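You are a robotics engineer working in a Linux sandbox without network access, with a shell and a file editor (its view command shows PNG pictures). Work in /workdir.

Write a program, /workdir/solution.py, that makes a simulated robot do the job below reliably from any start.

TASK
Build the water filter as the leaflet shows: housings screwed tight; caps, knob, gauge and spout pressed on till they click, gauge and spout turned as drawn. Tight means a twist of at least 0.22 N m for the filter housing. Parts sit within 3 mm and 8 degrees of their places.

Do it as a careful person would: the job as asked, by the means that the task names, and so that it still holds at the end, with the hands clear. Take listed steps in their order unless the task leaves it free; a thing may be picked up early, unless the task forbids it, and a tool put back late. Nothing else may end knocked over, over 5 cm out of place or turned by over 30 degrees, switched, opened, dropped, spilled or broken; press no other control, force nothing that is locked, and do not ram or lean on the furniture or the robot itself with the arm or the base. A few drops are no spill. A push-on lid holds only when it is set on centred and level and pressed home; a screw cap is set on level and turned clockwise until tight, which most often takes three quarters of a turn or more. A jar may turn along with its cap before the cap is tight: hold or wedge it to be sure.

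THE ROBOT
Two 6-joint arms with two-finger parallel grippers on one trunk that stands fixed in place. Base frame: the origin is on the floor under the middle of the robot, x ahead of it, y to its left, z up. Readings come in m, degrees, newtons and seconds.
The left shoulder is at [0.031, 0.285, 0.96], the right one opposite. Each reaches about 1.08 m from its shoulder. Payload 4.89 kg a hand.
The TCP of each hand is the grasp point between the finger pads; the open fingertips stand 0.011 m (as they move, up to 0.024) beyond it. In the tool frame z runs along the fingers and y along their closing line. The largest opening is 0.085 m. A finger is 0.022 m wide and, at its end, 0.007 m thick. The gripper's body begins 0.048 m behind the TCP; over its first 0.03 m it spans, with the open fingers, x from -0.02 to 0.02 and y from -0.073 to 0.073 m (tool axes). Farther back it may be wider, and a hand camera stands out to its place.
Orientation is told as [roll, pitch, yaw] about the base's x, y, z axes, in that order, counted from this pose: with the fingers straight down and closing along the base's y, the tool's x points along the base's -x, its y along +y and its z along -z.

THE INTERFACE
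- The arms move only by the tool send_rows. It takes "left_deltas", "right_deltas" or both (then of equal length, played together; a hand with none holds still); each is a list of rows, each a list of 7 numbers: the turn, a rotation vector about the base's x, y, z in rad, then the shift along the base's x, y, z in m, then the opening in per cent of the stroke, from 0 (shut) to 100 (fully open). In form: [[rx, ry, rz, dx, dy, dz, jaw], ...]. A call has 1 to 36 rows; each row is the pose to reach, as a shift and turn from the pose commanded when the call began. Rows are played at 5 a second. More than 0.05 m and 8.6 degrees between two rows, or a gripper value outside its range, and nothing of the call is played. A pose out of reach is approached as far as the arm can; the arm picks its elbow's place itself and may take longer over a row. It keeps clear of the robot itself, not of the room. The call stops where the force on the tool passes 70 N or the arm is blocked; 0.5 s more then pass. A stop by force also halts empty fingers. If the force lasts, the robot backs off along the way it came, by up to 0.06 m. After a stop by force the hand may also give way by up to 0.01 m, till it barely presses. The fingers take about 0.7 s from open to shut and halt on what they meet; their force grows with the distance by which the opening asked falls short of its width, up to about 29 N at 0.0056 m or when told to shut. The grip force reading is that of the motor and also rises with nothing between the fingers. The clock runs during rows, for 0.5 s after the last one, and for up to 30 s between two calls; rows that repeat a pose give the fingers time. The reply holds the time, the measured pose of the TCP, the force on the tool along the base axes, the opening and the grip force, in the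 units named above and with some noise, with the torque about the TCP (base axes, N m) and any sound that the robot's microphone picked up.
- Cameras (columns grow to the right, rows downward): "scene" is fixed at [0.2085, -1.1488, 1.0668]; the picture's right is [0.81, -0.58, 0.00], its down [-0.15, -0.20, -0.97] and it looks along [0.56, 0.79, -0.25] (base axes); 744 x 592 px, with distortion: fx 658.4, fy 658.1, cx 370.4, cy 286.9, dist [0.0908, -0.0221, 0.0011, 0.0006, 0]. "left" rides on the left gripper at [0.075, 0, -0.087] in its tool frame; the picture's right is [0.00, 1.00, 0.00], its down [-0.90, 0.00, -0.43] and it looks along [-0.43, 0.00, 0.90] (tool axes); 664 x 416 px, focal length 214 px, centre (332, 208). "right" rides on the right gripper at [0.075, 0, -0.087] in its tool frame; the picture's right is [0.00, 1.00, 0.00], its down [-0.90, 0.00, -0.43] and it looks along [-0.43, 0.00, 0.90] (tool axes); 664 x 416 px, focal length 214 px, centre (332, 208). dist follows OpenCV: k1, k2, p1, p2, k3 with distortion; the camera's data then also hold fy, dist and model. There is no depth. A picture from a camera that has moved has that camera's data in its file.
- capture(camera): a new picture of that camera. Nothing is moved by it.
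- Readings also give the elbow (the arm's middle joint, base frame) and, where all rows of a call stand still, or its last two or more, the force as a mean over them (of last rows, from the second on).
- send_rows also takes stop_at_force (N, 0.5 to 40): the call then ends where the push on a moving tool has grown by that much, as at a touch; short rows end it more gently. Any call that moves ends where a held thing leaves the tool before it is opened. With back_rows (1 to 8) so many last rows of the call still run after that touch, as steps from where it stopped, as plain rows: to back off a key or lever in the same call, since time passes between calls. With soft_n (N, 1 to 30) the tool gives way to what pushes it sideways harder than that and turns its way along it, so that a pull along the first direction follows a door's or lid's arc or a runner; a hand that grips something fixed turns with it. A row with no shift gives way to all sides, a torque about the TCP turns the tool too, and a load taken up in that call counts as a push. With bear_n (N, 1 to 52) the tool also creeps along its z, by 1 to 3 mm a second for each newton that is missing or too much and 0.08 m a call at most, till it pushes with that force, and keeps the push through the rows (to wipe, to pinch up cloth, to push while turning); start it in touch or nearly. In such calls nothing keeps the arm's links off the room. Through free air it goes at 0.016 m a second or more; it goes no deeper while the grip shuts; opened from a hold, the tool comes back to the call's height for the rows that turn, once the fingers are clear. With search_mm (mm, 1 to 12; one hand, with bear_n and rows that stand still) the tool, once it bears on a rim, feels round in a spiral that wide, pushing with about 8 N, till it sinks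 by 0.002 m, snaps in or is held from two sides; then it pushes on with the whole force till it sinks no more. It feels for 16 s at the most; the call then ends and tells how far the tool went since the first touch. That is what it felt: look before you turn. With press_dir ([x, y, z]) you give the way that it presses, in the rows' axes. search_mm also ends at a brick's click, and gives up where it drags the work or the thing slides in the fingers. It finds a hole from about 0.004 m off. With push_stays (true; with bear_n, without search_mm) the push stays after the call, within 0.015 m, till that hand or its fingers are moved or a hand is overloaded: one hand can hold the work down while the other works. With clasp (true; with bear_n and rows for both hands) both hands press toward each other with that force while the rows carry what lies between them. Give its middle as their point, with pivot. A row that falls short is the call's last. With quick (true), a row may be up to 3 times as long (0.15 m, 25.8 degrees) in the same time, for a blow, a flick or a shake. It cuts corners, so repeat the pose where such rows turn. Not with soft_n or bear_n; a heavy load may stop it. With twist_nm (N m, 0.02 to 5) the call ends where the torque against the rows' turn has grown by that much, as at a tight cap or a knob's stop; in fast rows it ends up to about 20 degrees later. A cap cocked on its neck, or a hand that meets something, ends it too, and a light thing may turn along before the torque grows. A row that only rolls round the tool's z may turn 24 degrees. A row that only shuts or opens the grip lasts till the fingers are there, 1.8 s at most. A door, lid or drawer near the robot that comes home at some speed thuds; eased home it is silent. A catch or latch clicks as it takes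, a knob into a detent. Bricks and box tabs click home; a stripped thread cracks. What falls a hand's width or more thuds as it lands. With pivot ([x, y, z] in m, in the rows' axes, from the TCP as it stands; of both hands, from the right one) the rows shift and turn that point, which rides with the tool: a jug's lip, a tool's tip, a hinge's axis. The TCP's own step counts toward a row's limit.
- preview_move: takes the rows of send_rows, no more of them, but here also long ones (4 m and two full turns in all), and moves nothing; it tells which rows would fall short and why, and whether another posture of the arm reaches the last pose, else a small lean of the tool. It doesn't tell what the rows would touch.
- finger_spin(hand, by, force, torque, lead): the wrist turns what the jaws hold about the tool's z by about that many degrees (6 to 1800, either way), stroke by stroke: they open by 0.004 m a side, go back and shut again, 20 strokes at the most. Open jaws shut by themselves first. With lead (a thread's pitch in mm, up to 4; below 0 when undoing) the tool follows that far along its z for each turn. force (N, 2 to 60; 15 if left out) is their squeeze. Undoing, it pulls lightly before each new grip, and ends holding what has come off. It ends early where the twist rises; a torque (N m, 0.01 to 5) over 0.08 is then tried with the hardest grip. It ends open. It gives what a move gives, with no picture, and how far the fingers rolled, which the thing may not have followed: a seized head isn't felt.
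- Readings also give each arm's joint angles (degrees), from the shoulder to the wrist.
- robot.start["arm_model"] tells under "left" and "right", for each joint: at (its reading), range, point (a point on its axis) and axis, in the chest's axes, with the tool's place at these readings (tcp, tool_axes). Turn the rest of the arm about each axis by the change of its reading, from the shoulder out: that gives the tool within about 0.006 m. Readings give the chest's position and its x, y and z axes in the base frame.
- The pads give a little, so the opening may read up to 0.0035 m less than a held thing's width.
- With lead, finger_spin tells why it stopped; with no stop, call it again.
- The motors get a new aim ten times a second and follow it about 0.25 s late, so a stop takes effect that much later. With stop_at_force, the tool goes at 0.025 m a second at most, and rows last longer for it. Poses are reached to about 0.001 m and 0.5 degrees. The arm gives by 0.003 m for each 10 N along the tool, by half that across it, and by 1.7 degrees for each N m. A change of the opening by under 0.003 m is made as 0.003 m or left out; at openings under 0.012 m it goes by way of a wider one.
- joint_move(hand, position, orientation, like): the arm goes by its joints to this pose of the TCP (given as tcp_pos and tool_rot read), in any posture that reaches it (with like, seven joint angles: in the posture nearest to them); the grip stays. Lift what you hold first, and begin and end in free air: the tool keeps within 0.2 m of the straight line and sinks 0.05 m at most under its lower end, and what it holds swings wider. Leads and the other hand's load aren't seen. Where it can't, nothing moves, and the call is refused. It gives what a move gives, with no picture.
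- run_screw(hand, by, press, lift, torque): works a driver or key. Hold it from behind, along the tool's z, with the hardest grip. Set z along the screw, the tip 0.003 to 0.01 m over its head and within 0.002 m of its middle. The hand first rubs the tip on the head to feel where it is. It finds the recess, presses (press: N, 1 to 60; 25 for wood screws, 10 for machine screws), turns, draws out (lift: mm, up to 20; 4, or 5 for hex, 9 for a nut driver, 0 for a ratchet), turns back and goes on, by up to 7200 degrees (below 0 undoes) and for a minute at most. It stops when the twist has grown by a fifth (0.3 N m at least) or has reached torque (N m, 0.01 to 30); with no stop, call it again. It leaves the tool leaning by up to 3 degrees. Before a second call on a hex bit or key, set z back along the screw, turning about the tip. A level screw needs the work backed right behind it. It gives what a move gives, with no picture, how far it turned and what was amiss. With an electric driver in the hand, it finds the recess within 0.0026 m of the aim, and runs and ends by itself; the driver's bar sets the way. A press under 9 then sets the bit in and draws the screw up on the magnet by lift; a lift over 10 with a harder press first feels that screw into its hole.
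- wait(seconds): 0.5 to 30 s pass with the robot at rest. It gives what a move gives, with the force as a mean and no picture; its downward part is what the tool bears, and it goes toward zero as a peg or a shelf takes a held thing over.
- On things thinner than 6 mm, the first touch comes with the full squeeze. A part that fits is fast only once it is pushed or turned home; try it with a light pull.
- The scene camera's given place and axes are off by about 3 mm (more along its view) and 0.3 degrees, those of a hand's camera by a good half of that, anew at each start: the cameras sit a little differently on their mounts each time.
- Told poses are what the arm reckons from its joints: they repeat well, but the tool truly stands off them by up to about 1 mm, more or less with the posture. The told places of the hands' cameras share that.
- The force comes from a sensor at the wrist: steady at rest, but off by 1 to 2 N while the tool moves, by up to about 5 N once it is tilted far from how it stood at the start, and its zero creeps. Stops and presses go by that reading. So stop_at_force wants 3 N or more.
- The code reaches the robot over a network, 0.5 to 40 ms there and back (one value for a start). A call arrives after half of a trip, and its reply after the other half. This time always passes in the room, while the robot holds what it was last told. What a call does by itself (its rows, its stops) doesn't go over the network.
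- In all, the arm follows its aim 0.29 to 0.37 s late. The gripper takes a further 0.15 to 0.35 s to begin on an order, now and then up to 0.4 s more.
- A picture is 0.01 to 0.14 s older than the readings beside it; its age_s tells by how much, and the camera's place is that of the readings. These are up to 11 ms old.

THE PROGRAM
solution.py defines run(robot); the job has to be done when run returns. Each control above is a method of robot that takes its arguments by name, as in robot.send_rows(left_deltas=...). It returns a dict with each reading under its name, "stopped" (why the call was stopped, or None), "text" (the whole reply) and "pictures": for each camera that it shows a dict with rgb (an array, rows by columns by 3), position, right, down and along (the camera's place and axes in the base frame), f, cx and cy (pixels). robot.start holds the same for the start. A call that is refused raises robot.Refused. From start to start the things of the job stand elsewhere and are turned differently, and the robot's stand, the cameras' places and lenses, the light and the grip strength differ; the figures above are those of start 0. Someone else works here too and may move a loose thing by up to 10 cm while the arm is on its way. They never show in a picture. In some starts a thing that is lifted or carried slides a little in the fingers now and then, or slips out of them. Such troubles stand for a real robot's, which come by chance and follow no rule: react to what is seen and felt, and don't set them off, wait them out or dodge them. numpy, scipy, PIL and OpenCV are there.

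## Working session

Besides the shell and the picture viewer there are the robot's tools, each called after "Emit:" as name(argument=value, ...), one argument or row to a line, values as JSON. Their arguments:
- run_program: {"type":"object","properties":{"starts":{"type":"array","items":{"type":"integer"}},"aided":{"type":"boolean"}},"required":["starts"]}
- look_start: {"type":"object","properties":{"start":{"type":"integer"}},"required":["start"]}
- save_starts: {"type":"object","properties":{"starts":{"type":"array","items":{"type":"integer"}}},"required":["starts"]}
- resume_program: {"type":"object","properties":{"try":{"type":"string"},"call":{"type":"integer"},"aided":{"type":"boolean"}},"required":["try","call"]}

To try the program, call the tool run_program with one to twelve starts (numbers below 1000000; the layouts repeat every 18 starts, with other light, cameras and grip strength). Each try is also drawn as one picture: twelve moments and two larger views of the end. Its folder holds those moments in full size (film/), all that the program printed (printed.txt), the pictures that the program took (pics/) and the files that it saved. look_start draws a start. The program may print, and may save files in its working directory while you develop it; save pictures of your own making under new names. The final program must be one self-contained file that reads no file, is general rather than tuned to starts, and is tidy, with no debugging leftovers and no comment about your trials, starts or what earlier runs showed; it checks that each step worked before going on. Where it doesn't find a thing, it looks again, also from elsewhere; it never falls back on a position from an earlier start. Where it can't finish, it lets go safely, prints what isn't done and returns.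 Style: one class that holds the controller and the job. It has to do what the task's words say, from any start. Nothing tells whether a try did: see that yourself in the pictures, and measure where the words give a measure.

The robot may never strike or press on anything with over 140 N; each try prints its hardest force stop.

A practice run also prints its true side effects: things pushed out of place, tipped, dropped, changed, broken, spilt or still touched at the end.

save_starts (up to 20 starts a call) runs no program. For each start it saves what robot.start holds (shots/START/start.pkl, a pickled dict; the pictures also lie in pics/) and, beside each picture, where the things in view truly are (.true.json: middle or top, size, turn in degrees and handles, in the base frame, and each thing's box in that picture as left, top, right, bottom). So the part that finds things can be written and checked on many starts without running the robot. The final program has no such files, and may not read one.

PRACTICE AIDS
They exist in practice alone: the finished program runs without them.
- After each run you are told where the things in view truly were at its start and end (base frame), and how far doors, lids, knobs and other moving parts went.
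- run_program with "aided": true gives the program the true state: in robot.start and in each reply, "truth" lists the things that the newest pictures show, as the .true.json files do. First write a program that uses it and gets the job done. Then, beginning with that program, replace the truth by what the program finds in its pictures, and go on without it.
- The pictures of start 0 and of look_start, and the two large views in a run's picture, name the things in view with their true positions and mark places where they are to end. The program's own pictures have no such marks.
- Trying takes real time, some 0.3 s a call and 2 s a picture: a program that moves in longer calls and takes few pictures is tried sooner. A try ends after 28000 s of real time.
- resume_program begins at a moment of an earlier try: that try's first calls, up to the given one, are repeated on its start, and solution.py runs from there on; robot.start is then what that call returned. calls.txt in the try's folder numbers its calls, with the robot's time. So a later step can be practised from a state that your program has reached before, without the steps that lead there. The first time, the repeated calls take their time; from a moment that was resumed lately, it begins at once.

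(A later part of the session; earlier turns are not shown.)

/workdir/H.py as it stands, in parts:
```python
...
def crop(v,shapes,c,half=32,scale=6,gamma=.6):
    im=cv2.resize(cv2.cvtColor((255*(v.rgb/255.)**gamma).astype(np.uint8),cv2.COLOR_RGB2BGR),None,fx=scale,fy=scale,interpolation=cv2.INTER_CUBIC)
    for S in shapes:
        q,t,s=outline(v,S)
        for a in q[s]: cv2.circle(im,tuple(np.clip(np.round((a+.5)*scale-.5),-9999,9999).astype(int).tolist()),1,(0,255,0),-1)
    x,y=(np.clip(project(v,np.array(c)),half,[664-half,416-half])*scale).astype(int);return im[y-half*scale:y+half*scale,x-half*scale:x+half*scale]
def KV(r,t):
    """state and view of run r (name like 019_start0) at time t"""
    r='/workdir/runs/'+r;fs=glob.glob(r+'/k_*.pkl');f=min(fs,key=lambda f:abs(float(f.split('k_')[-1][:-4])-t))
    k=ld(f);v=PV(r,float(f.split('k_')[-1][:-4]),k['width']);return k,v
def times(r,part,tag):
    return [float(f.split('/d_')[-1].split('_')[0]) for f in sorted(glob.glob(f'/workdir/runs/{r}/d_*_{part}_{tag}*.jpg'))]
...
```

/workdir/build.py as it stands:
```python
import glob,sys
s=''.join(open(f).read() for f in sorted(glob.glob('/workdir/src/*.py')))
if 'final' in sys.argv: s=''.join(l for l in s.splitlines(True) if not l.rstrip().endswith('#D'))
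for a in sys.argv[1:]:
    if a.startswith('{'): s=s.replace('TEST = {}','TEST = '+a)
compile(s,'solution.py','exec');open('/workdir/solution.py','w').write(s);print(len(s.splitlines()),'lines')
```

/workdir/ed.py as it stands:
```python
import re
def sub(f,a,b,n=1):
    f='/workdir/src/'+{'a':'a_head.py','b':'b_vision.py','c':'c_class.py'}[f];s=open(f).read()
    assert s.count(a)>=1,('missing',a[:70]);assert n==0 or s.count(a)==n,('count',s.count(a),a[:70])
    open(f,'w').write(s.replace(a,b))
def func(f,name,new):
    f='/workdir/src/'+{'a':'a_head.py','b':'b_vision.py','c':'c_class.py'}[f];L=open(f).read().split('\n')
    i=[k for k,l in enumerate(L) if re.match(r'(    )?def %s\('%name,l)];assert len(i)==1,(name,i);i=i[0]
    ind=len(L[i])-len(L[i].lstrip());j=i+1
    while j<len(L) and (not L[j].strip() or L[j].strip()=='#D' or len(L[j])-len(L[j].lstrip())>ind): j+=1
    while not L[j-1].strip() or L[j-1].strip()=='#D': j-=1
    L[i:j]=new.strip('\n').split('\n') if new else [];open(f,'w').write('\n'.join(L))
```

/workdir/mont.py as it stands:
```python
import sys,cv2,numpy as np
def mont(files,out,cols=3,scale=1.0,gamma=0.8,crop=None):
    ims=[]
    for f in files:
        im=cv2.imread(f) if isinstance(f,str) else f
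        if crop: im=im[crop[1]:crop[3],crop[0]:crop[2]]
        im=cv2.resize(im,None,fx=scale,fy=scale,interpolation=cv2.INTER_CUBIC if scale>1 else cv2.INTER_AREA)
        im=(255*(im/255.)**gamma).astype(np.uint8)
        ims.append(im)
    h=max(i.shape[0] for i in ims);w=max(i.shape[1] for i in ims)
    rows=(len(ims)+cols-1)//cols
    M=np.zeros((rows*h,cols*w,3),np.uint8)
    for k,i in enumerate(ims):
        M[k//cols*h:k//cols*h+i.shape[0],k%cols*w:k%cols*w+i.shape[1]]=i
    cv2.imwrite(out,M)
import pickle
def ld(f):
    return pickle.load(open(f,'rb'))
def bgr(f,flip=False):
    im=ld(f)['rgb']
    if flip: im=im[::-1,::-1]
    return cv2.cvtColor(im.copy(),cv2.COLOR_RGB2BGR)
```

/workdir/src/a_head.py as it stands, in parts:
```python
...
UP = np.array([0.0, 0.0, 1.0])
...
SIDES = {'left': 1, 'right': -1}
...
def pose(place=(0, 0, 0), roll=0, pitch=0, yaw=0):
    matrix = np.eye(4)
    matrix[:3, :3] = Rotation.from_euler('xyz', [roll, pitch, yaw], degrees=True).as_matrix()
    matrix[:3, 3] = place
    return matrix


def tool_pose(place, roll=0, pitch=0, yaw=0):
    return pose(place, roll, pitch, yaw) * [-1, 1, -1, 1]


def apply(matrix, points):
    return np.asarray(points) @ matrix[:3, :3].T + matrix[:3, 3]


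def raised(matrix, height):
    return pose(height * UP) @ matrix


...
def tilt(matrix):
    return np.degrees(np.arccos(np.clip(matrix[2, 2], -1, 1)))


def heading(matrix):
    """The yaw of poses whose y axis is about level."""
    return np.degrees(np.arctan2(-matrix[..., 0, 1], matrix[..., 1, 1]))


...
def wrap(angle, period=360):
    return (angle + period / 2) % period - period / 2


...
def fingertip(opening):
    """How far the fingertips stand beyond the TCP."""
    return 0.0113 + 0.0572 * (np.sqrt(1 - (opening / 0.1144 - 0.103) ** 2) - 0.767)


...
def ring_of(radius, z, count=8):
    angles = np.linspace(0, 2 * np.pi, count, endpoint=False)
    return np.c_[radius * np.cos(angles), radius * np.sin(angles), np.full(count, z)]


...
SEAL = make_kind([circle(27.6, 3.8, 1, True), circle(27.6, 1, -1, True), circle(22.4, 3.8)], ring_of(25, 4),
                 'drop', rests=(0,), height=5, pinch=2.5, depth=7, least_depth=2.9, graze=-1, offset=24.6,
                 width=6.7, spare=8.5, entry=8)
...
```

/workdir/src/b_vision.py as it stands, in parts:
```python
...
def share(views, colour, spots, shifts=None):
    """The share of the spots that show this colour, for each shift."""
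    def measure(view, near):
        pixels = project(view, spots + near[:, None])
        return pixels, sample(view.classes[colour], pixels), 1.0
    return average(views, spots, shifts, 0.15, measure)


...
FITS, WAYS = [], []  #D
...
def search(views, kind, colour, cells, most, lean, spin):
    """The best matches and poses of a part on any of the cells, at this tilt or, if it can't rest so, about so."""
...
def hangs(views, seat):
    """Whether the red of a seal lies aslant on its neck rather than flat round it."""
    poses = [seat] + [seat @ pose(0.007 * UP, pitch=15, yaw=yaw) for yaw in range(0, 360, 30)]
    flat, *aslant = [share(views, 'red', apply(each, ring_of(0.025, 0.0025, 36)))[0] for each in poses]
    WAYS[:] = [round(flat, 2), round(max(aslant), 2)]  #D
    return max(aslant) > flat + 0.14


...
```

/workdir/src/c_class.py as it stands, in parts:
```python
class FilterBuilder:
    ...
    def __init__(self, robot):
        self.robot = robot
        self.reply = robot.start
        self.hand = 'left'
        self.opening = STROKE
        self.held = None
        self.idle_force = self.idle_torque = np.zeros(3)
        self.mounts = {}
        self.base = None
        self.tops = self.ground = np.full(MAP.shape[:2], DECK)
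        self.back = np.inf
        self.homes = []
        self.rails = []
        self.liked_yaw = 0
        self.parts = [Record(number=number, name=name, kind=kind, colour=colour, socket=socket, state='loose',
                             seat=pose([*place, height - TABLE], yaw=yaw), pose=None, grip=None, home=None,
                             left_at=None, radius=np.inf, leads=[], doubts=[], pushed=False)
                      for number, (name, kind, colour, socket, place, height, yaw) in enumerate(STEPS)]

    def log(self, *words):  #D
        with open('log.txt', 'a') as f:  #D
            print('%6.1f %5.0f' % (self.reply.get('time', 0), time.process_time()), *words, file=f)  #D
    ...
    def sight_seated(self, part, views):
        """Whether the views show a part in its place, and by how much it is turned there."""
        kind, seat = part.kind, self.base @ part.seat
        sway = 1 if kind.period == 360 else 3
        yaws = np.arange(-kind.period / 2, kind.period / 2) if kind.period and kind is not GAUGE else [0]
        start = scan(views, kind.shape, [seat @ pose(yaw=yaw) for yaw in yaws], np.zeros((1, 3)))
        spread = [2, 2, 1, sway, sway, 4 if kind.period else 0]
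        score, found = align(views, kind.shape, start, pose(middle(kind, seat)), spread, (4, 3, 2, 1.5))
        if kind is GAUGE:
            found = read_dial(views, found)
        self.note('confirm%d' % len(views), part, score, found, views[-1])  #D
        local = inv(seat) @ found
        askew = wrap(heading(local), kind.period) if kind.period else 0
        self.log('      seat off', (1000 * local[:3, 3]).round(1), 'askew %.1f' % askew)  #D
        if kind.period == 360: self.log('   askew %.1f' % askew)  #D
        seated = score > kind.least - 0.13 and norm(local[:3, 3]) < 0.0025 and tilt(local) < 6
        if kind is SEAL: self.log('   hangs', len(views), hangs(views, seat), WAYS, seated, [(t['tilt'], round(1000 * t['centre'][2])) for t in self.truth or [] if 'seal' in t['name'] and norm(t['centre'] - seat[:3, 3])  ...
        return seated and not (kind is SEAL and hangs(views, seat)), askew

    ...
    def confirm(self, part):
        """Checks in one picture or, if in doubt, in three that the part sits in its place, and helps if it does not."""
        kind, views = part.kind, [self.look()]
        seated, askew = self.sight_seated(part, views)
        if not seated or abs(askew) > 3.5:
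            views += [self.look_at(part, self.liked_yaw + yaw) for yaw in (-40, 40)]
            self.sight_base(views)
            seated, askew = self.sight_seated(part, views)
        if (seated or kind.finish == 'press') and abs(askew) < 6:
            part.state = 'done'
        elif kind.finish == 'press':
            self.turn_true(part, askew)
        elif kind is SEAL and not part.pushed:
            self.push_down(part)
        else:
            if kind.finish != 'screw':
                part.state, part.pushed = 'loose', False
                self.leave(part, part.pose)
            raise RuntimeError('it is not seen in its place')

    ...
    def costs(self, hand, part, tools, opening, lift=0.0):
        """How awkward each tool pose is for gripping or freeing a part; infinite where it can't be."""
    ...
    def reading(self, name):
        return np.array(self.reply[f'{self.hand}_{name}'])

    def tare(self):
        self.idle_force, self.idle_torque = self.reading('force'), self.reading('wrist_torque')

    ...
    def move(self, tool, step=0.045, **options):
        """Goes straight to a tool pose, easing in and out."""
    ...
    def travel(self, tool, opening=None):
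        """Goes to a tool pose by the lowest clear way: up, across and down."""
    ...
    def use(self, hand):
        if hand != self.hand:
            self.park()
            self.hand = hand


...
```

```bash
cd /workdir && for s in 5 2 1016 1010 23 20 41 38; do echo "--- $s"; grep -h "hangs\|pushed down\|SETBACK\|== seal\|\* " runs/026_start$s/log.txt | sed 's/  */ /g' | cut -c1-130; done
```

```text
--- 5
 55.0 15 == seal 1
 93.9 16 * None stopped in row 10 (right hand): the force on the tool changed by as mu
 96.5 16 hangs 1 False [np.float64(0.58), np.float64(0.59)] True [(0, 740)]
 96.5 16 == seal 2
 124.2 17 * None stopped in row 10 (right hand): the force on the tool changed by as mu
 126.8 17 hangs 1 False [np.float64(0.56), np.float64(0.58)] True [(0, 740)]
 126.8 17 == seal 3
 153.5 18 * None stopped in row 10 (right hand): the force on the tool changed by as mu
 156.1 18 hangs 1 False [np.float64(0.58), np.float64(0.58)] True [(0, 740)]
--- 2
 54.7 15 == seal 1
 94.0 16 * None stopped in row 9 (right hand): the force on the tool changed by as muc
 96.6 16 hangs 1 True [np.float64(0.42), np.float64(0.62)] True [(15, 747)]
 106.8 16 hangs 3 True [np.float64(0.37), np.float64(0.68)] True [(15, 747)]
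 121.2 16 pushed down 0.9
 132.8 16 pushed down -0.1
 134.5 16 == seal 1
 134.5 16 hangs 1 False [np.float64(0.48), np.float64(0.46)] True [(0, 740)]
 134.5 16 == seal 2
 162.2 17 * None stopped in row 10 (right hand): the force on the tool changed by as mu
 164.6 17 hangs 1 True [np.float64(0.58), np.float64(0.84)] True [(16, 748)]
 175.3 17 hangs 3 True [np.float64(0.53), np.float64(0.86)] True [(16, 748)]
 181.7 17 pushed down 1.0
 190.9 17 pushed down -0.2
 192.6 17 == seal 2
 192.6 17 hangs 1 False [np.float64(0.51), np.float64(0.48)] True [(0, 740)]
 192.6 17 == seal 3
 216.7 18 * None stopped in row 10 (right hand): the force on the tool changed by as mu
 219.3 18 hangs 1 False [np.float64(0.59), np.float64(0.58)] True [(0, 740)]
--- 1016
 54.1 14 == seal 1
 92.3 15 * None stopped in row 10 (right hand): the force on the tool changed by as mu
 95.5 15 hangs 1 True [np.float64(0.61), np.float64(0.85)] True [(19, 749)]
 104.3 15 hangs 3 True [np.float64(0.59), np.float64(0.84)] True [(19, 749)]
 113.7 15 pushed down 0.5
 122.6 15 * None stopped in row 12 (right hand): the force on the tool changed by as mu
 122.6 15 pushed down 7.7
 124.2 15 == seal 1
 124.2 15 hangs 1 True [np.float64(0.53), np.float64(0.87)] True [(22, 750)]
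 130.5 15 hangs 3 True [np.float64(0.5), np.float64(0.78)] True [(22, 750)]
 130.5 15 SETBACK it is not seen in its place
 130.5 15 == seal 1
 194.0 26 * None stopped in row 12 (right hand): the force on the tool changed by as mu
 197.6 26 == seal 1
 248.6 28 * None stopped in row 11 (left hand): the force on the tool changed by as muc
 251.1 28 hangs 1 False [np.float64(0.56), np.float64(0.59)] True [(0, 740)]
 251.1 28 == seal 2
 279.9 29 * None stopped in row 10 (right hand): the force on the tool changed by as mu
 282.4 29 hangs 1 False [np.float64(0.59), np.float64(0.61)] True [(0, 740)]
 282.4 29 == seal 3
 308.1 30 * None stopped in row 9 (right hand): the force on the tool changed by as muc
 310.6 30 hangs 1 False [np.float64(0.59), np.float64(0.61)] True [(0, 740)]
--- 1010
 53.5 16 == seal 1
 93.7 17 * None stopped in row 9 (right hand): the force on the tool changed by as muc
 96.2 17 hangs 1 True [np.float64(0.23), np.float64(0.62)] True [(14, 749)]
 106.3 17 hangs 3 True [np.float64(0.2), np.float64(0.62)] True [(14, 749)]
 120.5 17 * None stopped in row 13 (left hand): the force on the tool changed by as muc
 120.5 17 pushed down 5.7
 121.5 17 * None stopped in row 3 (left hand): the held thing left the tool; the comman
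 121.5 17 SETBACK the arm was held up on its way
 121.5 17 == seal 1
 137.2 17 hangs 1 True [np.float64(0.17), np.float64(0.56)] True [(14, 748)]
 144.3 18 hangs 3 True [np.float64(0.21), np.float64(0.62)] True [(14, 748)]
 144.3 18 SETBACK it is not seen in its place
 144.3 18 == seal 1
 183.1 23 * None stopped in row 4 (left hand): the held thing left the tool; the comman
 183.1 23 SETBACK it slipped out of the fingers
 183.1 23 == seal 1
 195.3 23 hangs 1 True [np.float64(0.19), np.float64(0.56)] True [(14, 749)]
 201.2 23 hangs 3 True [np.float64(0.26), np.float64(0.67)] True [(14, 749)]
 206.3 23 * None stopped in row 13 (left hand): the force on the tool changed by as muc
 206.3 23 pushed down 5.6
 207.3 23 * None stopped in row 3 (left hand): the held thing left the tool; the comman
 207.3 23 SETBACK the arm was held up on its way
 207.3 23 == seal 1
 223.2 24 hangs 1 True [np.float64(0.17), np.float64(0.58)] True [(13, 748)]
 232.3 24 hangs 3 True [np.float64(0.24), np.float64(0.62)] True [(13, 748)]
 232.3 24 SETBACK it is not seen in its place
 232.3 24 == seal 1
 269.7 29 SETBACK the fingers did not close on it
 269.7 29 == seal 1
 272.1 29 == seal 2
 299.1 30 * None stopped in row 10 (right hand): the force on the tool changed by as mu
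 301.5 30 hangs 1 False [np.float64(0.56), np.float64(0.58)] True [(0, 740)]
 301.5 30 == seal 3
 327.3 31 * None stopped in row 10 (right hand): the force on the tool changed by as mu
 329.8 31 hangs 1 False [np.float64(0.59), np.float64(0.56)] True [(0, 740)]
--- 23
 54.0 15 == seal 1
 92.8 16 * None stopped in row 10 (right hand): the force on the tool changed by as mu
 95.3 16 hangs 1 True [np.float64(0.38), np.float64(0.64)] True [(16, 749)]
 104.1 16 hangs 3 True [np.float64(0.44), np.float64(0.79)] True [(16, 749)]
 113.0 16 * None stopped in row 13 (right hand): the force on the tool changed by as mu
 113.0 16 pushed down 6.2
 122.3 16 pushed down 3.2
 124.0 16 == seal 1
 124.0 16 hangs 1 True [np.float64(0.56), np.float64(0.87)] True [(20, 750)]
 130.9 16 hangs 3 True [np.float64(0.49), np.float64(0.81)] True [(20, 750)]
 130.9 16 SETBACK it is not seen in its place
 130.9 16 == seal 1
 205.1 27 * None stopped in row 12 (right hand): the force on the tool changed by as mu
 207.8 27 == seal 1
 254.2 29 * None stopped in row 11 (left hand): the force on the tool changed by as muc
 256.8 29 hangs 1 False [np.float64(0.59), np.float64(0.63)] True [(0, 740)]
 256.8 29 == seal 2
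 285.1 30 * None stopped in row 10 (right hand): the force on the tool changed by as mu
 287.5 30 hangs 1 True [np.float64(0.32), np.float64(0.64)] True [(17, 749)]
 296.0 30 hangs 3 True [np.float64(0.37), np.float64(0.74)] True [(17, 749)]
 304.7 30 * None stopped in row 12 (right hand): the force on the tool changed by as mu
 304.7 30 pushed down 7.9
 313.3 30 * None stopped in row 11 (right hand): the force on the tool changed by as mu
 313.3 30 pushed down 12.2
 315.0 30 == seal 2
 315.0 31 hangs 1 False [np.float64(0.51), np.float64(0.51)] True [(0, 740)]
 315.0 31 == seal 3
 338.6 31 * None stopped in row 9 (right hand): the force on the tool changed by as muc
 341.0 31 hangs 1 True [np.float64(0.28), np.float64(0.64)] True [(18, 749)]
 349.5 32 hangs 3 True [np.float64(0.28), np.float64(0.64)] True [(18, 749)]
 358.1 32 * None stopped in row 11 (right hand): the force on the tool changed by as mu
 358.1 32 pushed down 8.4
 367.4 32 pushed down 0.1
 369.1 32 == seal 3
 369.1 32 hangs 1 False [np.float64(0.51), np.float64(0.48)] True [(0, 740)]
--- 20
 55.9 15 == seal 1
 98.6 15 * None stopped in row 9 (right hand): the force on the tool changed by as muc
 101.2 15 hangs 1 True [np.float64(0.59), np.float64(0.85)] True [(17, 749)]
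 111.4 16 hangs 3 True [np.float64(0.53), np.float64(0.88)] True [(17, 749)]
 125.8 16 * None stopped in row 13 (left hand): the force on the tool changed by as muc
 125.8 16 pushed down 7.0
 136.9 16 * None stopped in row 11 (left hand): the force on the tool changed by as muc
 136.9 16 pushed down 12.5
 138.6 16 == seal 1
 138.6 16 hangs 1 True [np.float64(0.53), np.float64(0.87)] True [(19, 749)]
 145.4 16 hangs 3 True [np.float64(0.5), np.float64(0.84)] True [(19, 749)]
 145.4 16 SETBACK it is not seen in its place
 145.4 16 == seal 1
 190.8 23 SETBACK the fingers did not close on it
 190.8 23 == seal 1
 236.1 30 SETBACK the fingers did not close on it
 236.1 30 == seal 1
 260.2 32 SETBACK there is no way to grip it
 260.2 32 == seal 1
 291.1 35 SETBACK there is no way to grip it
 291.1 35 == seal 1
 295.7 35 == seal 2
 323.1 36 * None stopped in row 10 (right hand): the force on the tool changed by as mu
 325.7 36 hangs 1 False [np.float64(0.59), np.float64(0.58)] True [(0, 740)]
 325.7 36 == seal 3
 352.2 37 * None stopped in row 10 (right hand): the force on the tool changed by as mu
 354.8 37 hangs 1 False [np.float64(0.56), np.float64(0.58)] True [(0, 740)]
--- 41
 54.0 14 == seal 1
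 92.2 15 * None stopped in row 10 (right hand): the force on the tool changed by as mu
 94.7 15 hangs 1 True [np.float64(0.59), np.float64(0.81)] False [(19, 749)]
 103.8 15 hangs 3 True [np.float64(0.46), np.float64(0.78)] False [(19, 749)]
 112.6 15 * None stopped in row 12 (right hand): the force on the tool changed by as mu
 112.6 15 pushed down 8.7
 122.1 15 pushed down 0.3
 123.8 15 == seal 1
 123.8 15 hangs 1 False [np.float64(0.46), np.float64(0.53)] True [(0, 740)]
 123.8 15 == seal 2
 149.2 16 * None stopped in row 10 (right hand): the force on the tool changed by as mu
 151.8 17 hangs 1 True [np.float64(0.62), np.float64(0.84)] True [(19, 749)]
 160.6 17 hangs 3 True [np.float64(0.51), np.float64(0.85)] True [(19, 749)]
 169.2 17 * None stopped in row 11 (right hand): the force on the tool changed by as mu
 169.2 17 pushed down 8.6
 177.9 17 * None stopped in row 11 (right hand): the force on the tool changed by as mu
 177.9 17 pushed down 11.6
 179.6 17 == seal 2
 179.6 17 hangs 1 True [np.float64(0.53), np.float64(0.87)] True [(15, 748)]
 186.4 17 hangs 3 True [np.float64(0.52), np.float64(0.88)] True [(15, 748)]
 186.4 17 SETBACK it is not seen in its place
 186.4 17 == seal 2
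 238.8 25 SETBACK the fingers did not close on it
 238.8 25 == seal 2
 267.3 27 SETBACK there is no way to grip it
 267.3 27 == seal 2
 297.0 28 SETBACK there is no way to grip it
 297.0 28 == seal 2
 326.9 30 SETBACK there is no way to grip it
 326.9 30 == seal 2
 330.2 30 == seal 3
 354.4 30 * None stopped in row 10 (right hand): the force on the tool changed by as mu
 356.9 30 hangs 1 True [np.float64(0.56), np.float64(0.84)] True [(17, 749)]
 365.5 31 hangs 3 True [np.float64(0.51), np.float64(0.88)] True [(17, 749)]
 374.9 31 pushed down 0.9
 383.6 31 * None stopped in row 11 (right hand): the force on the tool changed by as mu
 383.6 31 pushed down 8.6
 385.3 31 == seal 3
 385.3 31 hangs 1 True [np.float64(0.53), np.float64(0.87)] True [(18, 749)]
 392.3 31 hangs 3 True [np.float64(0.52), np.float64(0.88)] True [(18, 749)]
 392.3 31 SETBACK it is not seen in its place
 392.3 31 == seal 3
 442.0 38 * None stopped in row 4 (right hand): the held thing left the tool; the comma
 442.0 38 SETBACK it slipped out of the fingers
 442.0 38 == seal 3
 453.0 38 hangs 1 False [np.float64(0.51), np.float64(0.48)] True [(0, 740)]
--- 38
 54.0 15 == seal 1
 97.2 16 * None stopped in row 9 (right hand): the force on the tool changed by as muc
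 99.5 16 hangs 1 True [np.float64(0.59), np.float64(0.76)] True [(19, 750)]
 109.3 16 hangs 3 True [np.float64(0.52), np.float64(0.79)] True [(19, 750)]
 123.8 17 pushed down 2.1
 135.1 17 * None stopped in row 12 (left hand): the force on the tool changed by as muc
 135.1 17 pushed down 7.7
 136.8 17 == seal 1
 136.8 17 hangs 1 True [np.float64(0.53), np.float64(0.82)] True [(18, 748)]
 143.4 17 hangs 3 True [np.float64(0.49), np.float64(0.87)] True [(18, 748)]
 143.4 17 SETBACK it is not seen in its place
 143.4 17 == seal 1
 169.6 20 SETBACK there is no way to grip it
 169.6 20 == seal 1
 199.9 23 SETBACK there is no way to grip it
 199.9 23 == seal 1
 230.7 26 SETBACK there is no way to grip it
 230.7 26 == seal 1
 261.3 28 SETBACK there is no way to grip it
 261.3 28 == seal 1
 265.8 28 == seal 2
 292.3 29 * None stopped in row 10 (right hand): the force on the tool changed by as mu
 295.2 29 hangs 1 True [np.float64(0.38), np.float64(0.64)] True [(14, 748)]
 305.5 30 hangs 3 True [np.float64(0.3), np.float64(0.66)] True [(14, 748)]
 311.7 30 pushed down 0.8
 320.8 30 pushed down 1.1
 322.4 30 == seal 2
 322.4 30 hangs 1 False [np.float64(0.51), np.float64(0.48)] True [(0, 740)]
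 322.4 30 == seal 3
 345.6 31 * None stopped in row 10 (right hand): the force on the tool changed by as mu
 348.1 31 hangs 1 False [np.float64(0.58), np.float64(0.64)] True [(0, 740)]
```

```bash
cd /workdir && for s in 5 23 41; do echo "--- $s"; grep -A32 -m1 "== seal 1" runs/026_start$s/log.txt | sed 's/  */ /g' | cut -c1-170 | grep -v "other\|base edges"| head -22; done; cat H.py
```

```text
--- 5
 55.0 15 == seal 1
 74.3 15 sight1 0.78 [ 608.2 -354.2 728.5] tilt 0.0 yaw -0.0 err [ 0.2 -0.2 0.5] yaw 0 tilt 0
 74.3 15 plan right cost 5.2 lean 0 yaw 90 -> -6 [-24.6 0. 20.1] gaps 4 5
 79.1 16 sight2 0.83 [ 607.8 -354.1 728.5] tilt 0.0 yaw -0.0 err [-0.2 -0.1 0.5] yaw 0 tilt 0
 83.9 16 width 0.0067 [ 0.3 -0.1 0.1]
 90.2 16 held 0.69 [725.6 43.6 784.6] tilt 0.6 yaw -96.3 err [-0.4 0.6 -1.4] yaw -97 tilt 1
 90.2 16 in hand [-0.2 0.1 1. ] 0.3 deg
 90.2 16 base [-0.6 1.2] 0.64 [705.4 -96.8 736. ] tilt 0.0 yaw -86.6 err [-0.6 1.2 0. ] yaw -86 tilt 0
 93.9 16 * None stopped in row 10 (right hand): the force on the tool changed by as mu
 93.9 16 lowered: short -5.0 [0. 0.4 1.3]
 96.5 16 confirm1 0.68 [725.2 44.1 740.4] tilt 2.0 yaw -86.6 err [0.2 0.1 0.4] yaw -96 tilt 0
 96.5 16 seat off [ 0.5 0.3 -0.1] askew 0.0
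 96.5 16 hangs 1 False [np.float64(0.58), np.float64(0.59)] True [(0, 740)]
 96.5 16 == seal 2
 104.5 16 sight1 0.77 [ 608.2 -440.1 728.5] tilt 0.0 yaw -0.0 err [ 0.2 -0.1 0.5] yaw 0 tilt 0
 104.5 17 plan right cost 5.2 lean 0 yaw 90 -> -7 [-24.6 0. 20.1] gaps 4 5
 109.3 17 sight2 0.83 [ 608. -440.1 728.5] tilt 0.0 yaw -0.0 err [-0. -0.1 0.5] yaw 0 tilt 0
 114.3 17 width 0.0067 [0. 0.2 0.4]
 120.5 17 held 0.69 [729.6 -36.9 785.3] tilt 0.4 yaw -96.6 err [-0.4 0.1 -0.7] yaw -96 tilt 1
 120.5 17 in hand [0.4 0. 0.5] 0.4 deg
 120.5 17 base [ 0.1 -0. ] 0.66 [705.5 -96.9 736. ] tilt 0.0 yaw -86.6 err [-0.5 1.1 0. ] yaw -86 tilt 0
 124.2 17 * None stopped in row 10 (right hand): the force on the tool changed by as mu
--- 23
 54.0 15 == seal 1
 73.0 15 sight1 0.74 [ 607.3 -355.4 728.5] tilt 0.0 yaw -0.0 err [-0.7 -1.4 0.5] yaw 0 tilt 0
 73.0 15 plan right cost 5.2 lean 0 yaw 90 -> -6 [-24.6 0. 20.1] gaps 3 5
 77.9 15 sight2 0.80 [ 607.2 -355.5 728.5] tilt 0.0 yaw -0.0 err [-0.8 -1.5 0.5] yaw 0 tilt 0
 82.8 15 width 0.0069 [0.4 0.3 0.3]
 89.0 16 held 0.65 [724.3 43.8 785.8] tilt 0.5 yaw -96.5 err [-0.7 -1.2 -0.2] yaw -96 tilt 0
 89.0 16 in hand [ 0.4 -0.1 -0.1] 0.1 deg
 89.0 16 base [-0.7 -1.3] 0.63 [705.7 -99.1 736. ] tilt 0.0 yaw -86.4 err [-0.3 -1.1 0. ] yaw -86 tilt 0
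 92.8 16 * None stopped in row 10 (right hand): the force on the tool changed by as mu
 92.8 16 lowered: short -4.6 [0.4 0.3 1. ]
 95.3 16 confirm1 0.47 [725.8 42.4 740.7] tilt 0.9 yaw -86.4 err [ 0.8 -0.6 -8.3] yaw -96 tilt 16
 95.3 16 seat off [0. 1. 0.2] askew 0.0
 95.3 16 hangs 1 True [np.float64(0.38), np.float64(0.64)] True [(16, 749)]
 104.1 16 base [-0. 0.1] 0.68 [705.7 -99. 736. ] tilt 0.0 yaw -86.4 err [-0.3 -1. 0. ] yaw -86 tilt 0
 104.1 16 confirm3 0.65 [725.9 42.8 741.7] tilt 1.6 yaw -86.4 err [ 0.9 -0.2 -7.3] yaw -96 tilt 16
 104.1 16 seat off [-0.3 1. 1.2] askew 0.0
 104.1 16 hangs 3 True [np.float64(0.44), np.float64(0.79)] True [(16, 749)]
 113.0 16 * None stopped in row 13 (right hand): the force on the tool changed by as mu
 113.0 16 pushed down 6.2
 122.3 16 pushed down 3.2
 124.0 16 == seal 1
 124.0 16 confirm1 0.73 [726. 43.8 740.8] tilt 2.5 yaw -86.4 err [ 2. -1.2 -9.2] yaw -101 tilt 20
--- 41
 54.0 14 == seal 1
 72.6 14 sight1 0.67 [ 609. -353.7 728.5] tilt 0.0 yaw -0.0 err [1. 0.3 0.5] yaw 0 tilt 0
 72.6 15 plan right cost 5.2 lean 0 yaw 90 -> -6 [-24.6 0. 20.1] gaps 4 5
 77.4 15 sight2 0.74 [ 608.7 -353.7 728.5] tilt 0.0 yaw -0.0 err [0.7 0.3 0.5] yaw 0 tilt 0
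 82.2 15 width 0.0066 [ 0.2 -0.2 1.2]
 88.4 15 slid: 0.46 against 0.29
 88.4 15 held 0.46 [725.9 44.1 783.6] tilt 0.7 yaw -96.6 err [ 0.9 -0.9 -2.4] yaw -96 tilt 0
 88.4 15 in hand [-1.4 0.1 1.5] 0.4 deg
 88.4 15 base [2.2 0.6] 0.56 [707.8 -96.7 736. ] tilt 0.0 yaw -86.2 err [1.8 1.3 0. ] yaw -86 tilt 0
 92.2 15 * None stopped in row 10 (right hand): the force on the tool changed by as mu
 92.2 15 lowered: short -5.8 [0.4 0.1 2. ]
 94.7 15 confirm1 0.63 [728.8 44.5 740.9] tilt 3.2 yaw -86.2 err [ 3.8 -0.5 -8.1] yaw -94 tilt 19
 94.7 15 seat off [0.6 2.4 0.4] askew 0.0
 94.7 15 hangs 1 True [np.float64(0.59), np.float64(0.81)] False [(19, 749)]
 103.8 15 base [-0.3 -0.2] 0.61 [707.5 -96.9 736. ] tilt 0.0 yaw -86.1 err [1.5 1.1 0. ] yaw -86 tilt 0
 103.8 15 confirm3 0.63 [728.4 44.3 741.5] tilt 4.0 yaw -86.2 err [ 3.4 -0.7 -7.5] yaw -94 tilt 19
 103.8 15 seat off [0.7 2.3 1. ] askew 0.0
 103.8 15 hangs 3 True [np.float64(0.46), np.float64(0.78)] False [(19, 749)]
 112.6 15 * None stopped in row 12 (right hand): the force on the tool changed by as mu
 112.6 15 pushed down 8.7
 122.1 15 pushed down 0.3
 123.8 15 == seal 1
import glob,pickle,sys,os
os.environ.setdefault('OMP_NUM_THREADS','1')
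for f in sorted(glob.glob('/workdir/src/*.py')): exec(compile(open(f).read(),f,'exec'))
from mont import mont,ld
np.set_printoptions(precision=2,suppress=True,linewidth=170)
RUNS=sorted(glob.glob('/workdir/runs/015_*'),key=lambda r:int(r.split('start')[1]))
M=ld('/workdir/mounts.pkl')
CAM=np.eye(4);CAM[:3,:3]=np.array([[0,1,0],[-.90096,0,-.43389],[-.43389,0,.90096]]).T;CAM[:3,3]=[.075,0,-.087]
def toolof(p):
    C=np.eye(4);C[:3,:3]=np.array([p['right'],p['down'],p['along']]).T;C[:3,3]=p['position'];return C@inv(CAM)
def V(r,n,h=None):
    p=ld(f'{r}/{n}.pkl');v=make_view(p,toolof(p),.085)
    return remounted(v,M[r[9:]][h]) if h else v
def tr(r,name): return [t for t in ld(r+'/truth.pkl') if name in t['name']]
def draw(v,shapes,scale=4,pad=10):
    im=cv2.resize(cv2.cvtColor((255*(v.rgb/255.)**.6).astype(np.uint8),cv2.COLOR_RGB2BGR),None,fx=scale,fy=scale,interpolation=cv2.INTER_CUBIC);A=[]
    for S in shapes:
        q,t,s=outline(v,S);A.append(q)
        for a in q[s]: cv2.circle(im,tuple(np.clip(np.round((a+.5)*scale-.5),-9999,9999).astype(int).tolist()),1,(0,255,0),-1)
    if pad is None: return im
    Q=np.vstack(A);lo=np.clip(Q.min(0)-pad,0,None).astype(int)*scale;hi=(Q.max(0)+pad).astype(int)*scale
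    return im[lo[1]:hi[1],lo[0]:hi[0]]
import json
def mounts_of(r):
    L=[np.array(l.split('[')[1].split(']')[0].split(),float)[6:] for l in open(r+'/log.txt') if 'calibrate' in l]
    return {'right':L[0],'left':L[1]}
def PV(r,t,w=.085):
    """view of run r taken at about time t"""
    ts=[float(l.split()[1]) for l in open(r+'/calls.txt') if 'capture' in l];k=int(np.argmin(abs(np.array(ts)-t)))
    f=sorted((x for x in glob.glob(r+'/pics/*.png') if '/000_' not in x),key=lambda x:int(x.split('/')[-1].split('_')[0]))[k];p=json.load(open(f[:-3]+'json'));p['rgb']=cv2.imread(f)[...,::-1].copy()
    h='left' if 'left' in f.split('/')[-1] else 'right';T=toolof(p);v=remounted(make_view(p,T,w),mounts_of(r)[h]);v.tool=T;v.hand=h;return v
def crop(v,shapes,c,half=32,scale=6,gamma=.6):
    im=cv2.resize(cv2.cvtColor((255*(v.rgb/255.)**gamma).astype(np.uint8),cv2.COLOR_RGB2BGR),None,fx=scale,fy=scale,interpolation=cv2.INTER_CUBIC)
    for S in shapes:
        q,t,s=outline(v,S)
        for a in q[s]: cv2.circle(im,tuple(np.clip(np.round((a+.5)*scale-.5),-9999,9999).astype(int).tolist()),1,(0,255,0),-1)
    x,y=(np.clip(project(v,np.array(c)),half,[664-half,416-half])*scale).astype(int);return im[y-half*scale:y+half*scale,x-half*scale:x+half*scale]
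def KV(r,t):
    """state and view of run r (name like 019_start0) at time t"""
    r='/workdir/runs/'+r;fs=glob.glob(r+'/k_*.pkl');f=min(fs,key=lambda f:abs(float(f.split('k_')[-1][:-4])-t))
    k=ld(f);v=PV(r,float(f.split('k_')[-1][:-4]),k['width']);return k,v
def times(r,part,tag):
    return [float(f.split('/d_')[-1].split('_')[0]) for f in sorted(glob.glob(f'/workdir/runs/{r}/d_*_{part}_{tag}*.jpg'))]
def BLD(r,k):
    B=FilterBuilder(Record(start={}));B.log=lambda *a:print(*a);B.truth=k['truth']
    for p,q in zip(B.parts,k['parts']): vars(p).update(q)
    for n in ('base','back','homes','rails','hand','mounts'): setattr(B,n,k[n])
    B.ground=np.load(f'/workdir/runs/{r}/ground.npy');B.tops=np.where(B.ground==DECK,TABLE,B.ground);return B
```

```bash
cd /workdir && cat > t37.py <<'EOF'
from H import *
from collections import defaultdict
def hang(views,seat):
    spots=ring_of(.025,.0025,36)
    S=[share(views,'red',apply(seat@pose(.007*UP,pitch=15,yaw=y),spots))[0] for y in range(0,360,30)]
    return max(S)-share(views,'red',apply(seat,spots))[0]
D=defaultdict(list)
for r in sorted(glob.glob('runs/01[89]*')+glob.glob('runs/02[0-6]*')):
    r=r[5:]
    for n in (1,2,3):
        for t in times(r,'seal%d'%n,'confirm1')[:1]:
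            try: k,v=KV(r,t)
            except Exception as e: continue
            seat=k['base']@k['parts'][n-1]['seat']
            D[r[:3]].append((r[9:],n,hang([v],seat)>.14))
for r,L in D.items(): print(r,len(L),[(a,b) for a,b,c in L if c])
EOF
python3 t37.py
```

```text
023 4 [('10', 2), ('2', 1)]
024 34 [('1010', 1), ('1010', 2), ('1016', 2)]
025 36 [('2', 1), ('5', 2), ('5', 3)]
026 24 [('1010', 1), ('1016', 1), ('2', 1), ('2', 2), ('20', 1), ('23', 1), ('23', 2), ('23', 3), ('38', 1), ('38', 2), ('41', 1), ('41', 2), ('41', 3)]
```

```bash
cd /workdir && cat > t37.py <<'EOF'
from H import *
import re
def hang(views,seat):
    spots=ring_of(.025,.0025,36)
    S=[share(views,'red',apply(seat@pose(.007*UP,pitch=15,yaw=y),spots))[0] for y in range(0,360,15)]
    return max(S)-share(views,'red',apply(seat,spots))[0],15*np.argmax(S)
for r in sorted(glob.glob('runs/02[4-6]*')):
    r=r[5:];L=open('runs/'+r+'/log.txt').read().split('\n');out=[]
    for n in (1,2,3):
        for t in times(r,'seal%d'%n,'confirm1')[:1]:
            try: k,v=KV(r,t)
            except Exception as e: continue
            p=k['parts'][n-1];seat=k['base']@p['seat']
            h,y=hang([v],seat)
            pre=[l for l in L if l.strip() and float(l.split()[0])<t]
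            pl=[l for l in pre if ' plan ' in l][-1];m=re.search(r'plan (\w).*lean (\S+) yaw \S+ -> (\S+)',pl)
            lo=[l for l in pre if 'lowered' in l];lo=lo[-1].split('short')[1].split()[0] if lo else ''
            low=(seat@pose(yaw=y))[:3,0];tl=k['tool'][:3,:3].T@low
            out.append('%s l%s y%4s s%s %s'%(*m.groups(),lo,'HANG %4.0f'%np.degrees(np.arctan2(tl[1],tl[0])) if h>.14 else '         '))
    print('%-14s'%r,' | '.join(out))
EOF
python3 t37.py
```

```text
024_start1008  r l0 y  -3 s-6.6           | r l0 y  -3 s-5.8           | r l0 y  -3 s-6.0          
024_start1009  r l0 y  -2 s-4.8           | r l0 y  -2 s-5.5           | r l0 y  -2 s-3.8          
024_start1010  r l10 y  38 s-1.8 HANG   10 | r l0 y  48 s-5.3 HANG  -10 | r l0 y  -2 s-5.2          
024_start1011  r l0 y   0 s-4.1           | r l5 y   0 s-4.8           | r l0 y   0 s-4.4          
024_start1012  r l0 y  -0 s-5.3           | r l0 y  -0 s-5.6           | r l0 y  -0 s-5.0          
024_start1014  r l0 y  68 s-2.9           | r l0 y  -3 s-3.3           | r l0 y  -3 s-3.3          
024_start1016  r l0 y   5 s-5.1           | r l0 y   5 s-5.4 HANG   55 | r l0 y   5 s-5.5          
024_start1018  r l0 y  -4 s-5.4           | r l0 y  -4 s-5.5           | r l0 y  -4 s-5.8          
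024_start1020  r l0 y   6 s-4.6           | r l0 y   6 s-5.1           | r l0 y   6 s-6.3          
024_start1022  r l0 y   0 s-9.2          
024_start1024  r l0 y  13 s-5.0           | r l0 y   3 s-4.4           | r l0 y   3 s-4.1          
024_start1025  r l0 y  -1 s-7.2           | r l0 y  -1 s-6.3           | r l0 y  -1 s-7.2          
025_start0     r l0 y  -3 s-4.5           | r l0 y  -3 s-5.0           | r l0 y  -3 s-4.8          
025_start1009  r l0 y  -2 s-6.1           | r l0 y  -2 s-5.8           | r l0 y  -2 s-5.0          
025_start1011  r l0 y   0 s-5.8           | r l0 y   0 s-5.8           | r l0 y   0 s-4.1          
025_start1022  r l0 y   0 s-5.1           | r l0 y   0 s-5.9           | r l0 y   0 s-5.4          
025_start13    r l0 y   1 s-6.0           | r l0 y   1 s-5.1           | r l0 y   1 s-5.8          
025_start15    r l0 y   1 s-4.2           | r l0 y   1 s-4.7           | r l0 y   1 s-4.7          
025_start16    r l0 y  13 s-4.9           | r l0 y  -7 s-5.6           | r l0 y  -7 s-5.3          
025_start17    r l0 y  -1 s-4.8           | r l0 y  -1 s-4.9           | r l0 y  -1 s-5.3          
025_start2     r l10 y  38 s-2.8 HANG   11 | r l0 y  48 s-6.1           | r l0 y  -2 s-4.3          
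025_start5     r l0 y  -6 s-4.1           | r l0 y  -7 s-4.2 HANG   81 | r l0 y  -7 s-5.4 HANG   80
025_start7     l l0 y  -3 s-5.4           | r l0 y  -3 s-4.4           | r l0 y  -3 s-5.8          
025_start9     r l0 y   2 s-8.7           | r l0 y   2 s-4.8           | r l0 y   2 s-5.9          Traceback (most recent call last):
  File "/workdir/t37.py", line 15, in <module>
    pre=[l for l in L if l.strip() and float(l.split()[0])<t]
                                       ~~~~~^^^^^^^^^^^^^^
ValueError: could not convert string to float: 'left_tcp_pos:'
```

```bash
cd /workdir && sed -i 's/if l.strip() and float/if re.match(r" *\\d+\\.\\d ",l) and float/; s/runs\/02\[4-6\]/runs\/026/' t37.py && python3 t37.py; grep -B3 -A8 "off by" runs/026_start1010/log.txt | cut -c1-300 | head -30
```

```text
026_start1010  r l10 y  38 s-3.4 HANG -139 | r l0 y  48 s-6.0           | r l0 y  -3 s-6.2          
026_start1016  r l0 y   5 s-5.5 HANG   70 | r l0 y   5 s-5.6           | r l0 y   5 s-4.8          
026_start2     r l10 y  38 s-3.1 HANG  -66 | r l0 y  48 s-4.8 HANG   35 | r l0 y  -2 s-6.3          
026_start20    r l10 y  38 s-3.6 HANG   55 | r l0 y  48 s-5.2           | r l0 y  -2 s-4.2          
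026_start23    r l0 y  -6 s-4.6 HANG -130 | r l0 y  -6 s-4.8 HANG -160 | r l0 y  -6 s-3.7 HANG -145
026_start38    r l10 y  38 s-1.7 HANG   41 | r l0 y  48 s-3.6 HANG  -25 | r l0 y  -3 s-3.9          
026_start41    r l0 y  -6 s-5.8 HANG   80 | r l0 y  -6 s-5.7 HANG   80 | r l0 y  -6 s-5.2 HANG   20
026_start5     r l0 y  -6 s-5.0           | r l0 y  -7 s-4.7           | r l0 y  -7 s-5.1          
 120.5    17    * None stopped in row 13 (left hand): the force on the tool changed by as muc
 120.5    17    pushed down 5.7
 121.5    17    * None stopped in row 3 (left hand): the held thing left the tool; the comman
 121.5    17    off by 0.01239152936485251 0.0999999999999998 time: 121.5
left_tcp_pos: [0.8984, 0.0381, 0.7975]
left_tool_rot: [-0.1, 16.0, 87.9]
left_force: [-0.6, 0.7, -0.5]
left_wrist_torque: [-0.11, -0.09, 0.02]
left_gripper_width: 0.0491
left_grip_force: 0.1
left_joint angles: [12.0, 71.2, 0.0, 29.4, 103.5, 74.3, 100.3]
left_elbow: [0.452, 0.3301, 1.0969
--
 206.3    23    * None stopped in row 13 (left hand): the force on the tool changed by as muc
 206.3    23    pushed down 5.6
 207.3    23    * None stopped in row 3 (left hand): the held thing left the tool; the comman
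 207.3    23    off by 0.012734991166074721 0.0 time: 207.3
left_tcp_pos: [0.8988, 0.0394, 0.797]
left_tool_rot: [0.3, 16.0, 87.6]
left_force: [-0.4, 0.9, -0.1]
left_wrist_torque: [-0.1, -0.04, 0.02]
left_gripper_width: 0.0491
left_grip_force: 0.0
left_joint angles: [11.9, 71.7, 0.0, 28.3, 102.4, 74.2, 99.7]
left_elbow: [0.4529, 0.33, 1.0939]
```

```bash
cd /workdir && cat > t38.py <<'EOF'
from H import *
ims=[]
for r,n in (('026_start23',1),('026_start41',1),('026_start20',1),('026_start5',1)):
    t=times(r,'seal%d'%n,'held')[0];k,v=KV(r,t);seat=k['base']@k['parts'][n-1]['seat'];ims.append(crop(v,[],seat[:3,3]+[0,0,.03],half=60,scale=3))
    for t in times(r,'seal%d'%n,'confirm1')[:1]*1+times(r,'seal%d'%n,'confirm3')[:1]*1+times(r,'seal%d'%n,'confirm1')[1:2]:
        k,v=KV(r,t);ims.append(crop(v,[],seat[:3,3]+[0,0,.01],half=45,scale=4))
while len(ims)%4: ims.append(ims[0]*0)
cv2.imwrite('m.png',np.vstack([np.hstack(ims[i:i+4]) for i in range(0,len(ims),4)]))
EOF
python3 t38.py
```

```text
(no output)
```

View /workdir/m.png

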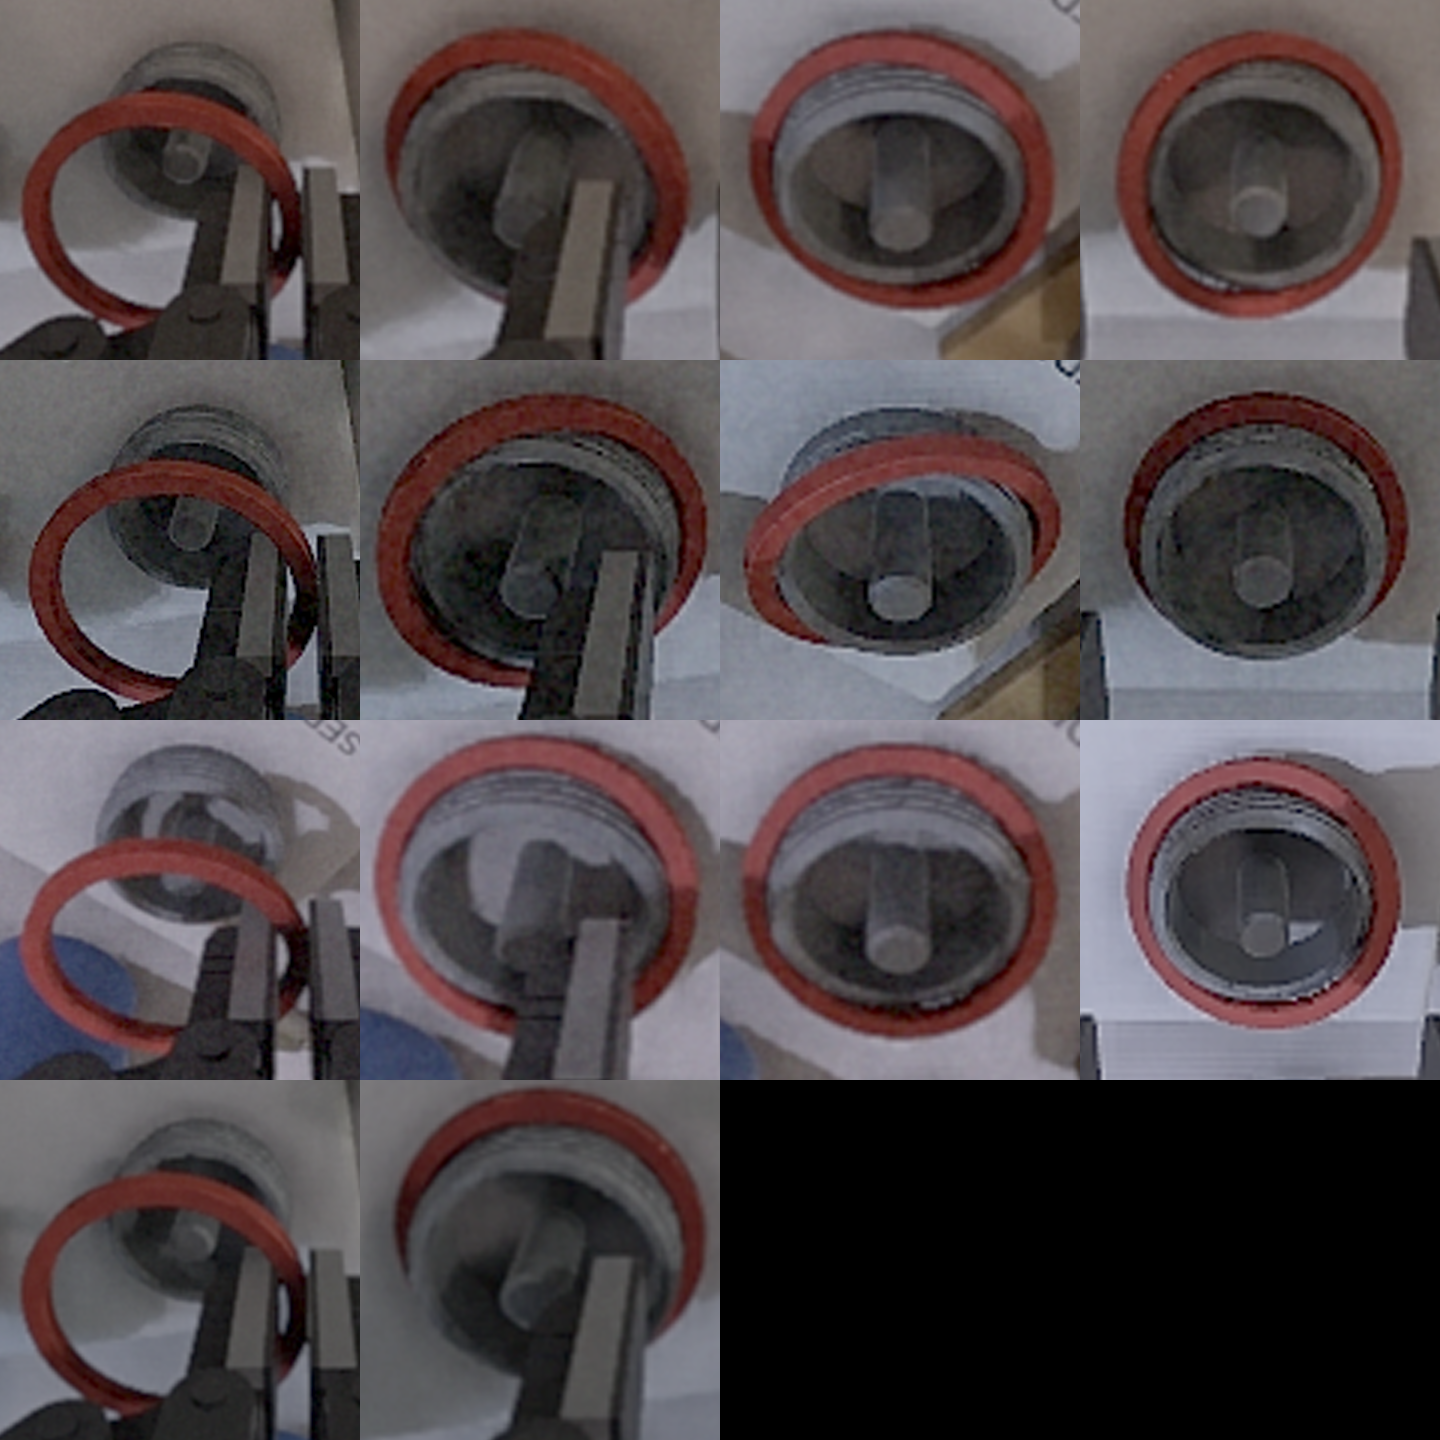

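```bash
cd /workdir && cat > p.py <<'EOF'
from ed import *
func('b','hangs','''
def low_side(views, seat):
    """Where the red of a seal lies aslant on its neck rather than flat round it: the yaw of its low side."""
    yaws, spots = range(0, 360, 10), ring_of(0.025, 0.0025, 36)
    aslant = [share(views, 'red', apply(seat @ pose(0.007 * UP, pitch=15, yaw=yaw), spots))[0] for yaw in yaws]
    WAYS[:] = [float(round(share(views, 'red', apply(seat, spots))[0], 2)), float(round(max(aslant), 2))]  #D
    return yaws[np.argmax(aslant)] if max(aslant) > share(views, 'red', apply(seat, spots))[0] + 0.14 else None
''')
sub('c','''hangs(views, seat), WAYS''','''low_side(views, seat), WAYS''')
sub('c','''        return seated and not (kind is SEAL and hangs(views, seat)), askew''','''        return seated and (kind is not SEAL or low_side(views, seat) is None), askew''')
sub('c','''        elif kind is SEAL and not part.pushed:
            self.push_down(part)
        else:
            if kind.finish != 'screw':
                part.state, part.pushed = 'loose', False
''','''        elif kind is SEAL and part.pushes < 4 and (yaw := low_side(views, part.pose)) is not None:
            self.push_down(part, yaw)
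        else:
            if kind.finish != 'screw':
                part.state, part.pushes = 'loose', 0
''')
sub('c','pushed=False','pushes=0')
func('c','push_down','''
    def push_down(self, part, yaw):
        """Wipes the high side of a seal outward off the rim and down, with a finger on either side of the neck."""
        opening, low = 0.0485, part.pose @ pose(yaw=yaw)
        part.pushes += 1
        choices = []
        for hand, lean, turn in product(SIDES, range(-24, 25, 4), range(-40, 41, 10)):
            tips = (0.0055 + 0.011 * abs(np.sin(np.radians(lean)))) * UP
            grips = np.array([tool_pose(tips, pitch=lean, yaw=turn + side) for side in (-90, 90)])
            tools = low @ grips @ pose(-fingertip(opening) * UP)
            for cost, tool in zip(self.costs(hand, part, tools, opening, lift=0.03), tools):
                choices.append((cost + abs(lean) / 8 + abs(turn) / 10 + (hand != self.hand), hand, tool))
        cost, hand, tool = min(choices, key=lambda choice: choice[0])
        if cost == np.inf:
            raise RuntimeError('no hand can push it down')
        self.use(hand)
        self.travel(pose(0.006 * low[:3, 0] + 0.021 * UP) @ tool, opening)
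        self.tare()
        self.log('   push', hand, 'cost %.1f' % cost, 'lean %.0f' % (180 - tilt(tool)), 'turn %.0f' % wrap(heading(tool) - heading(low) + 90, 180))  #D
        for goal in (raised(tool, 0.009), tool):
            self.move(goal, step=0.003, stop_at_force=14)
            self.log('   pushed down', (1000 * (self.tool() - tool)[2, 3]).round(1), self.reading('force') - self.idle_force)  #D
        self.opening += 0.008
        self.move(raised(self.tool(), 0.04), step=0.02)
''')
EOF
python3 p.py && python3 build.py "{'only':['seal'],'until':500,'offset':['seal']}" && python3 --version
```

```text
1769 lines
Python 3.13.15
```

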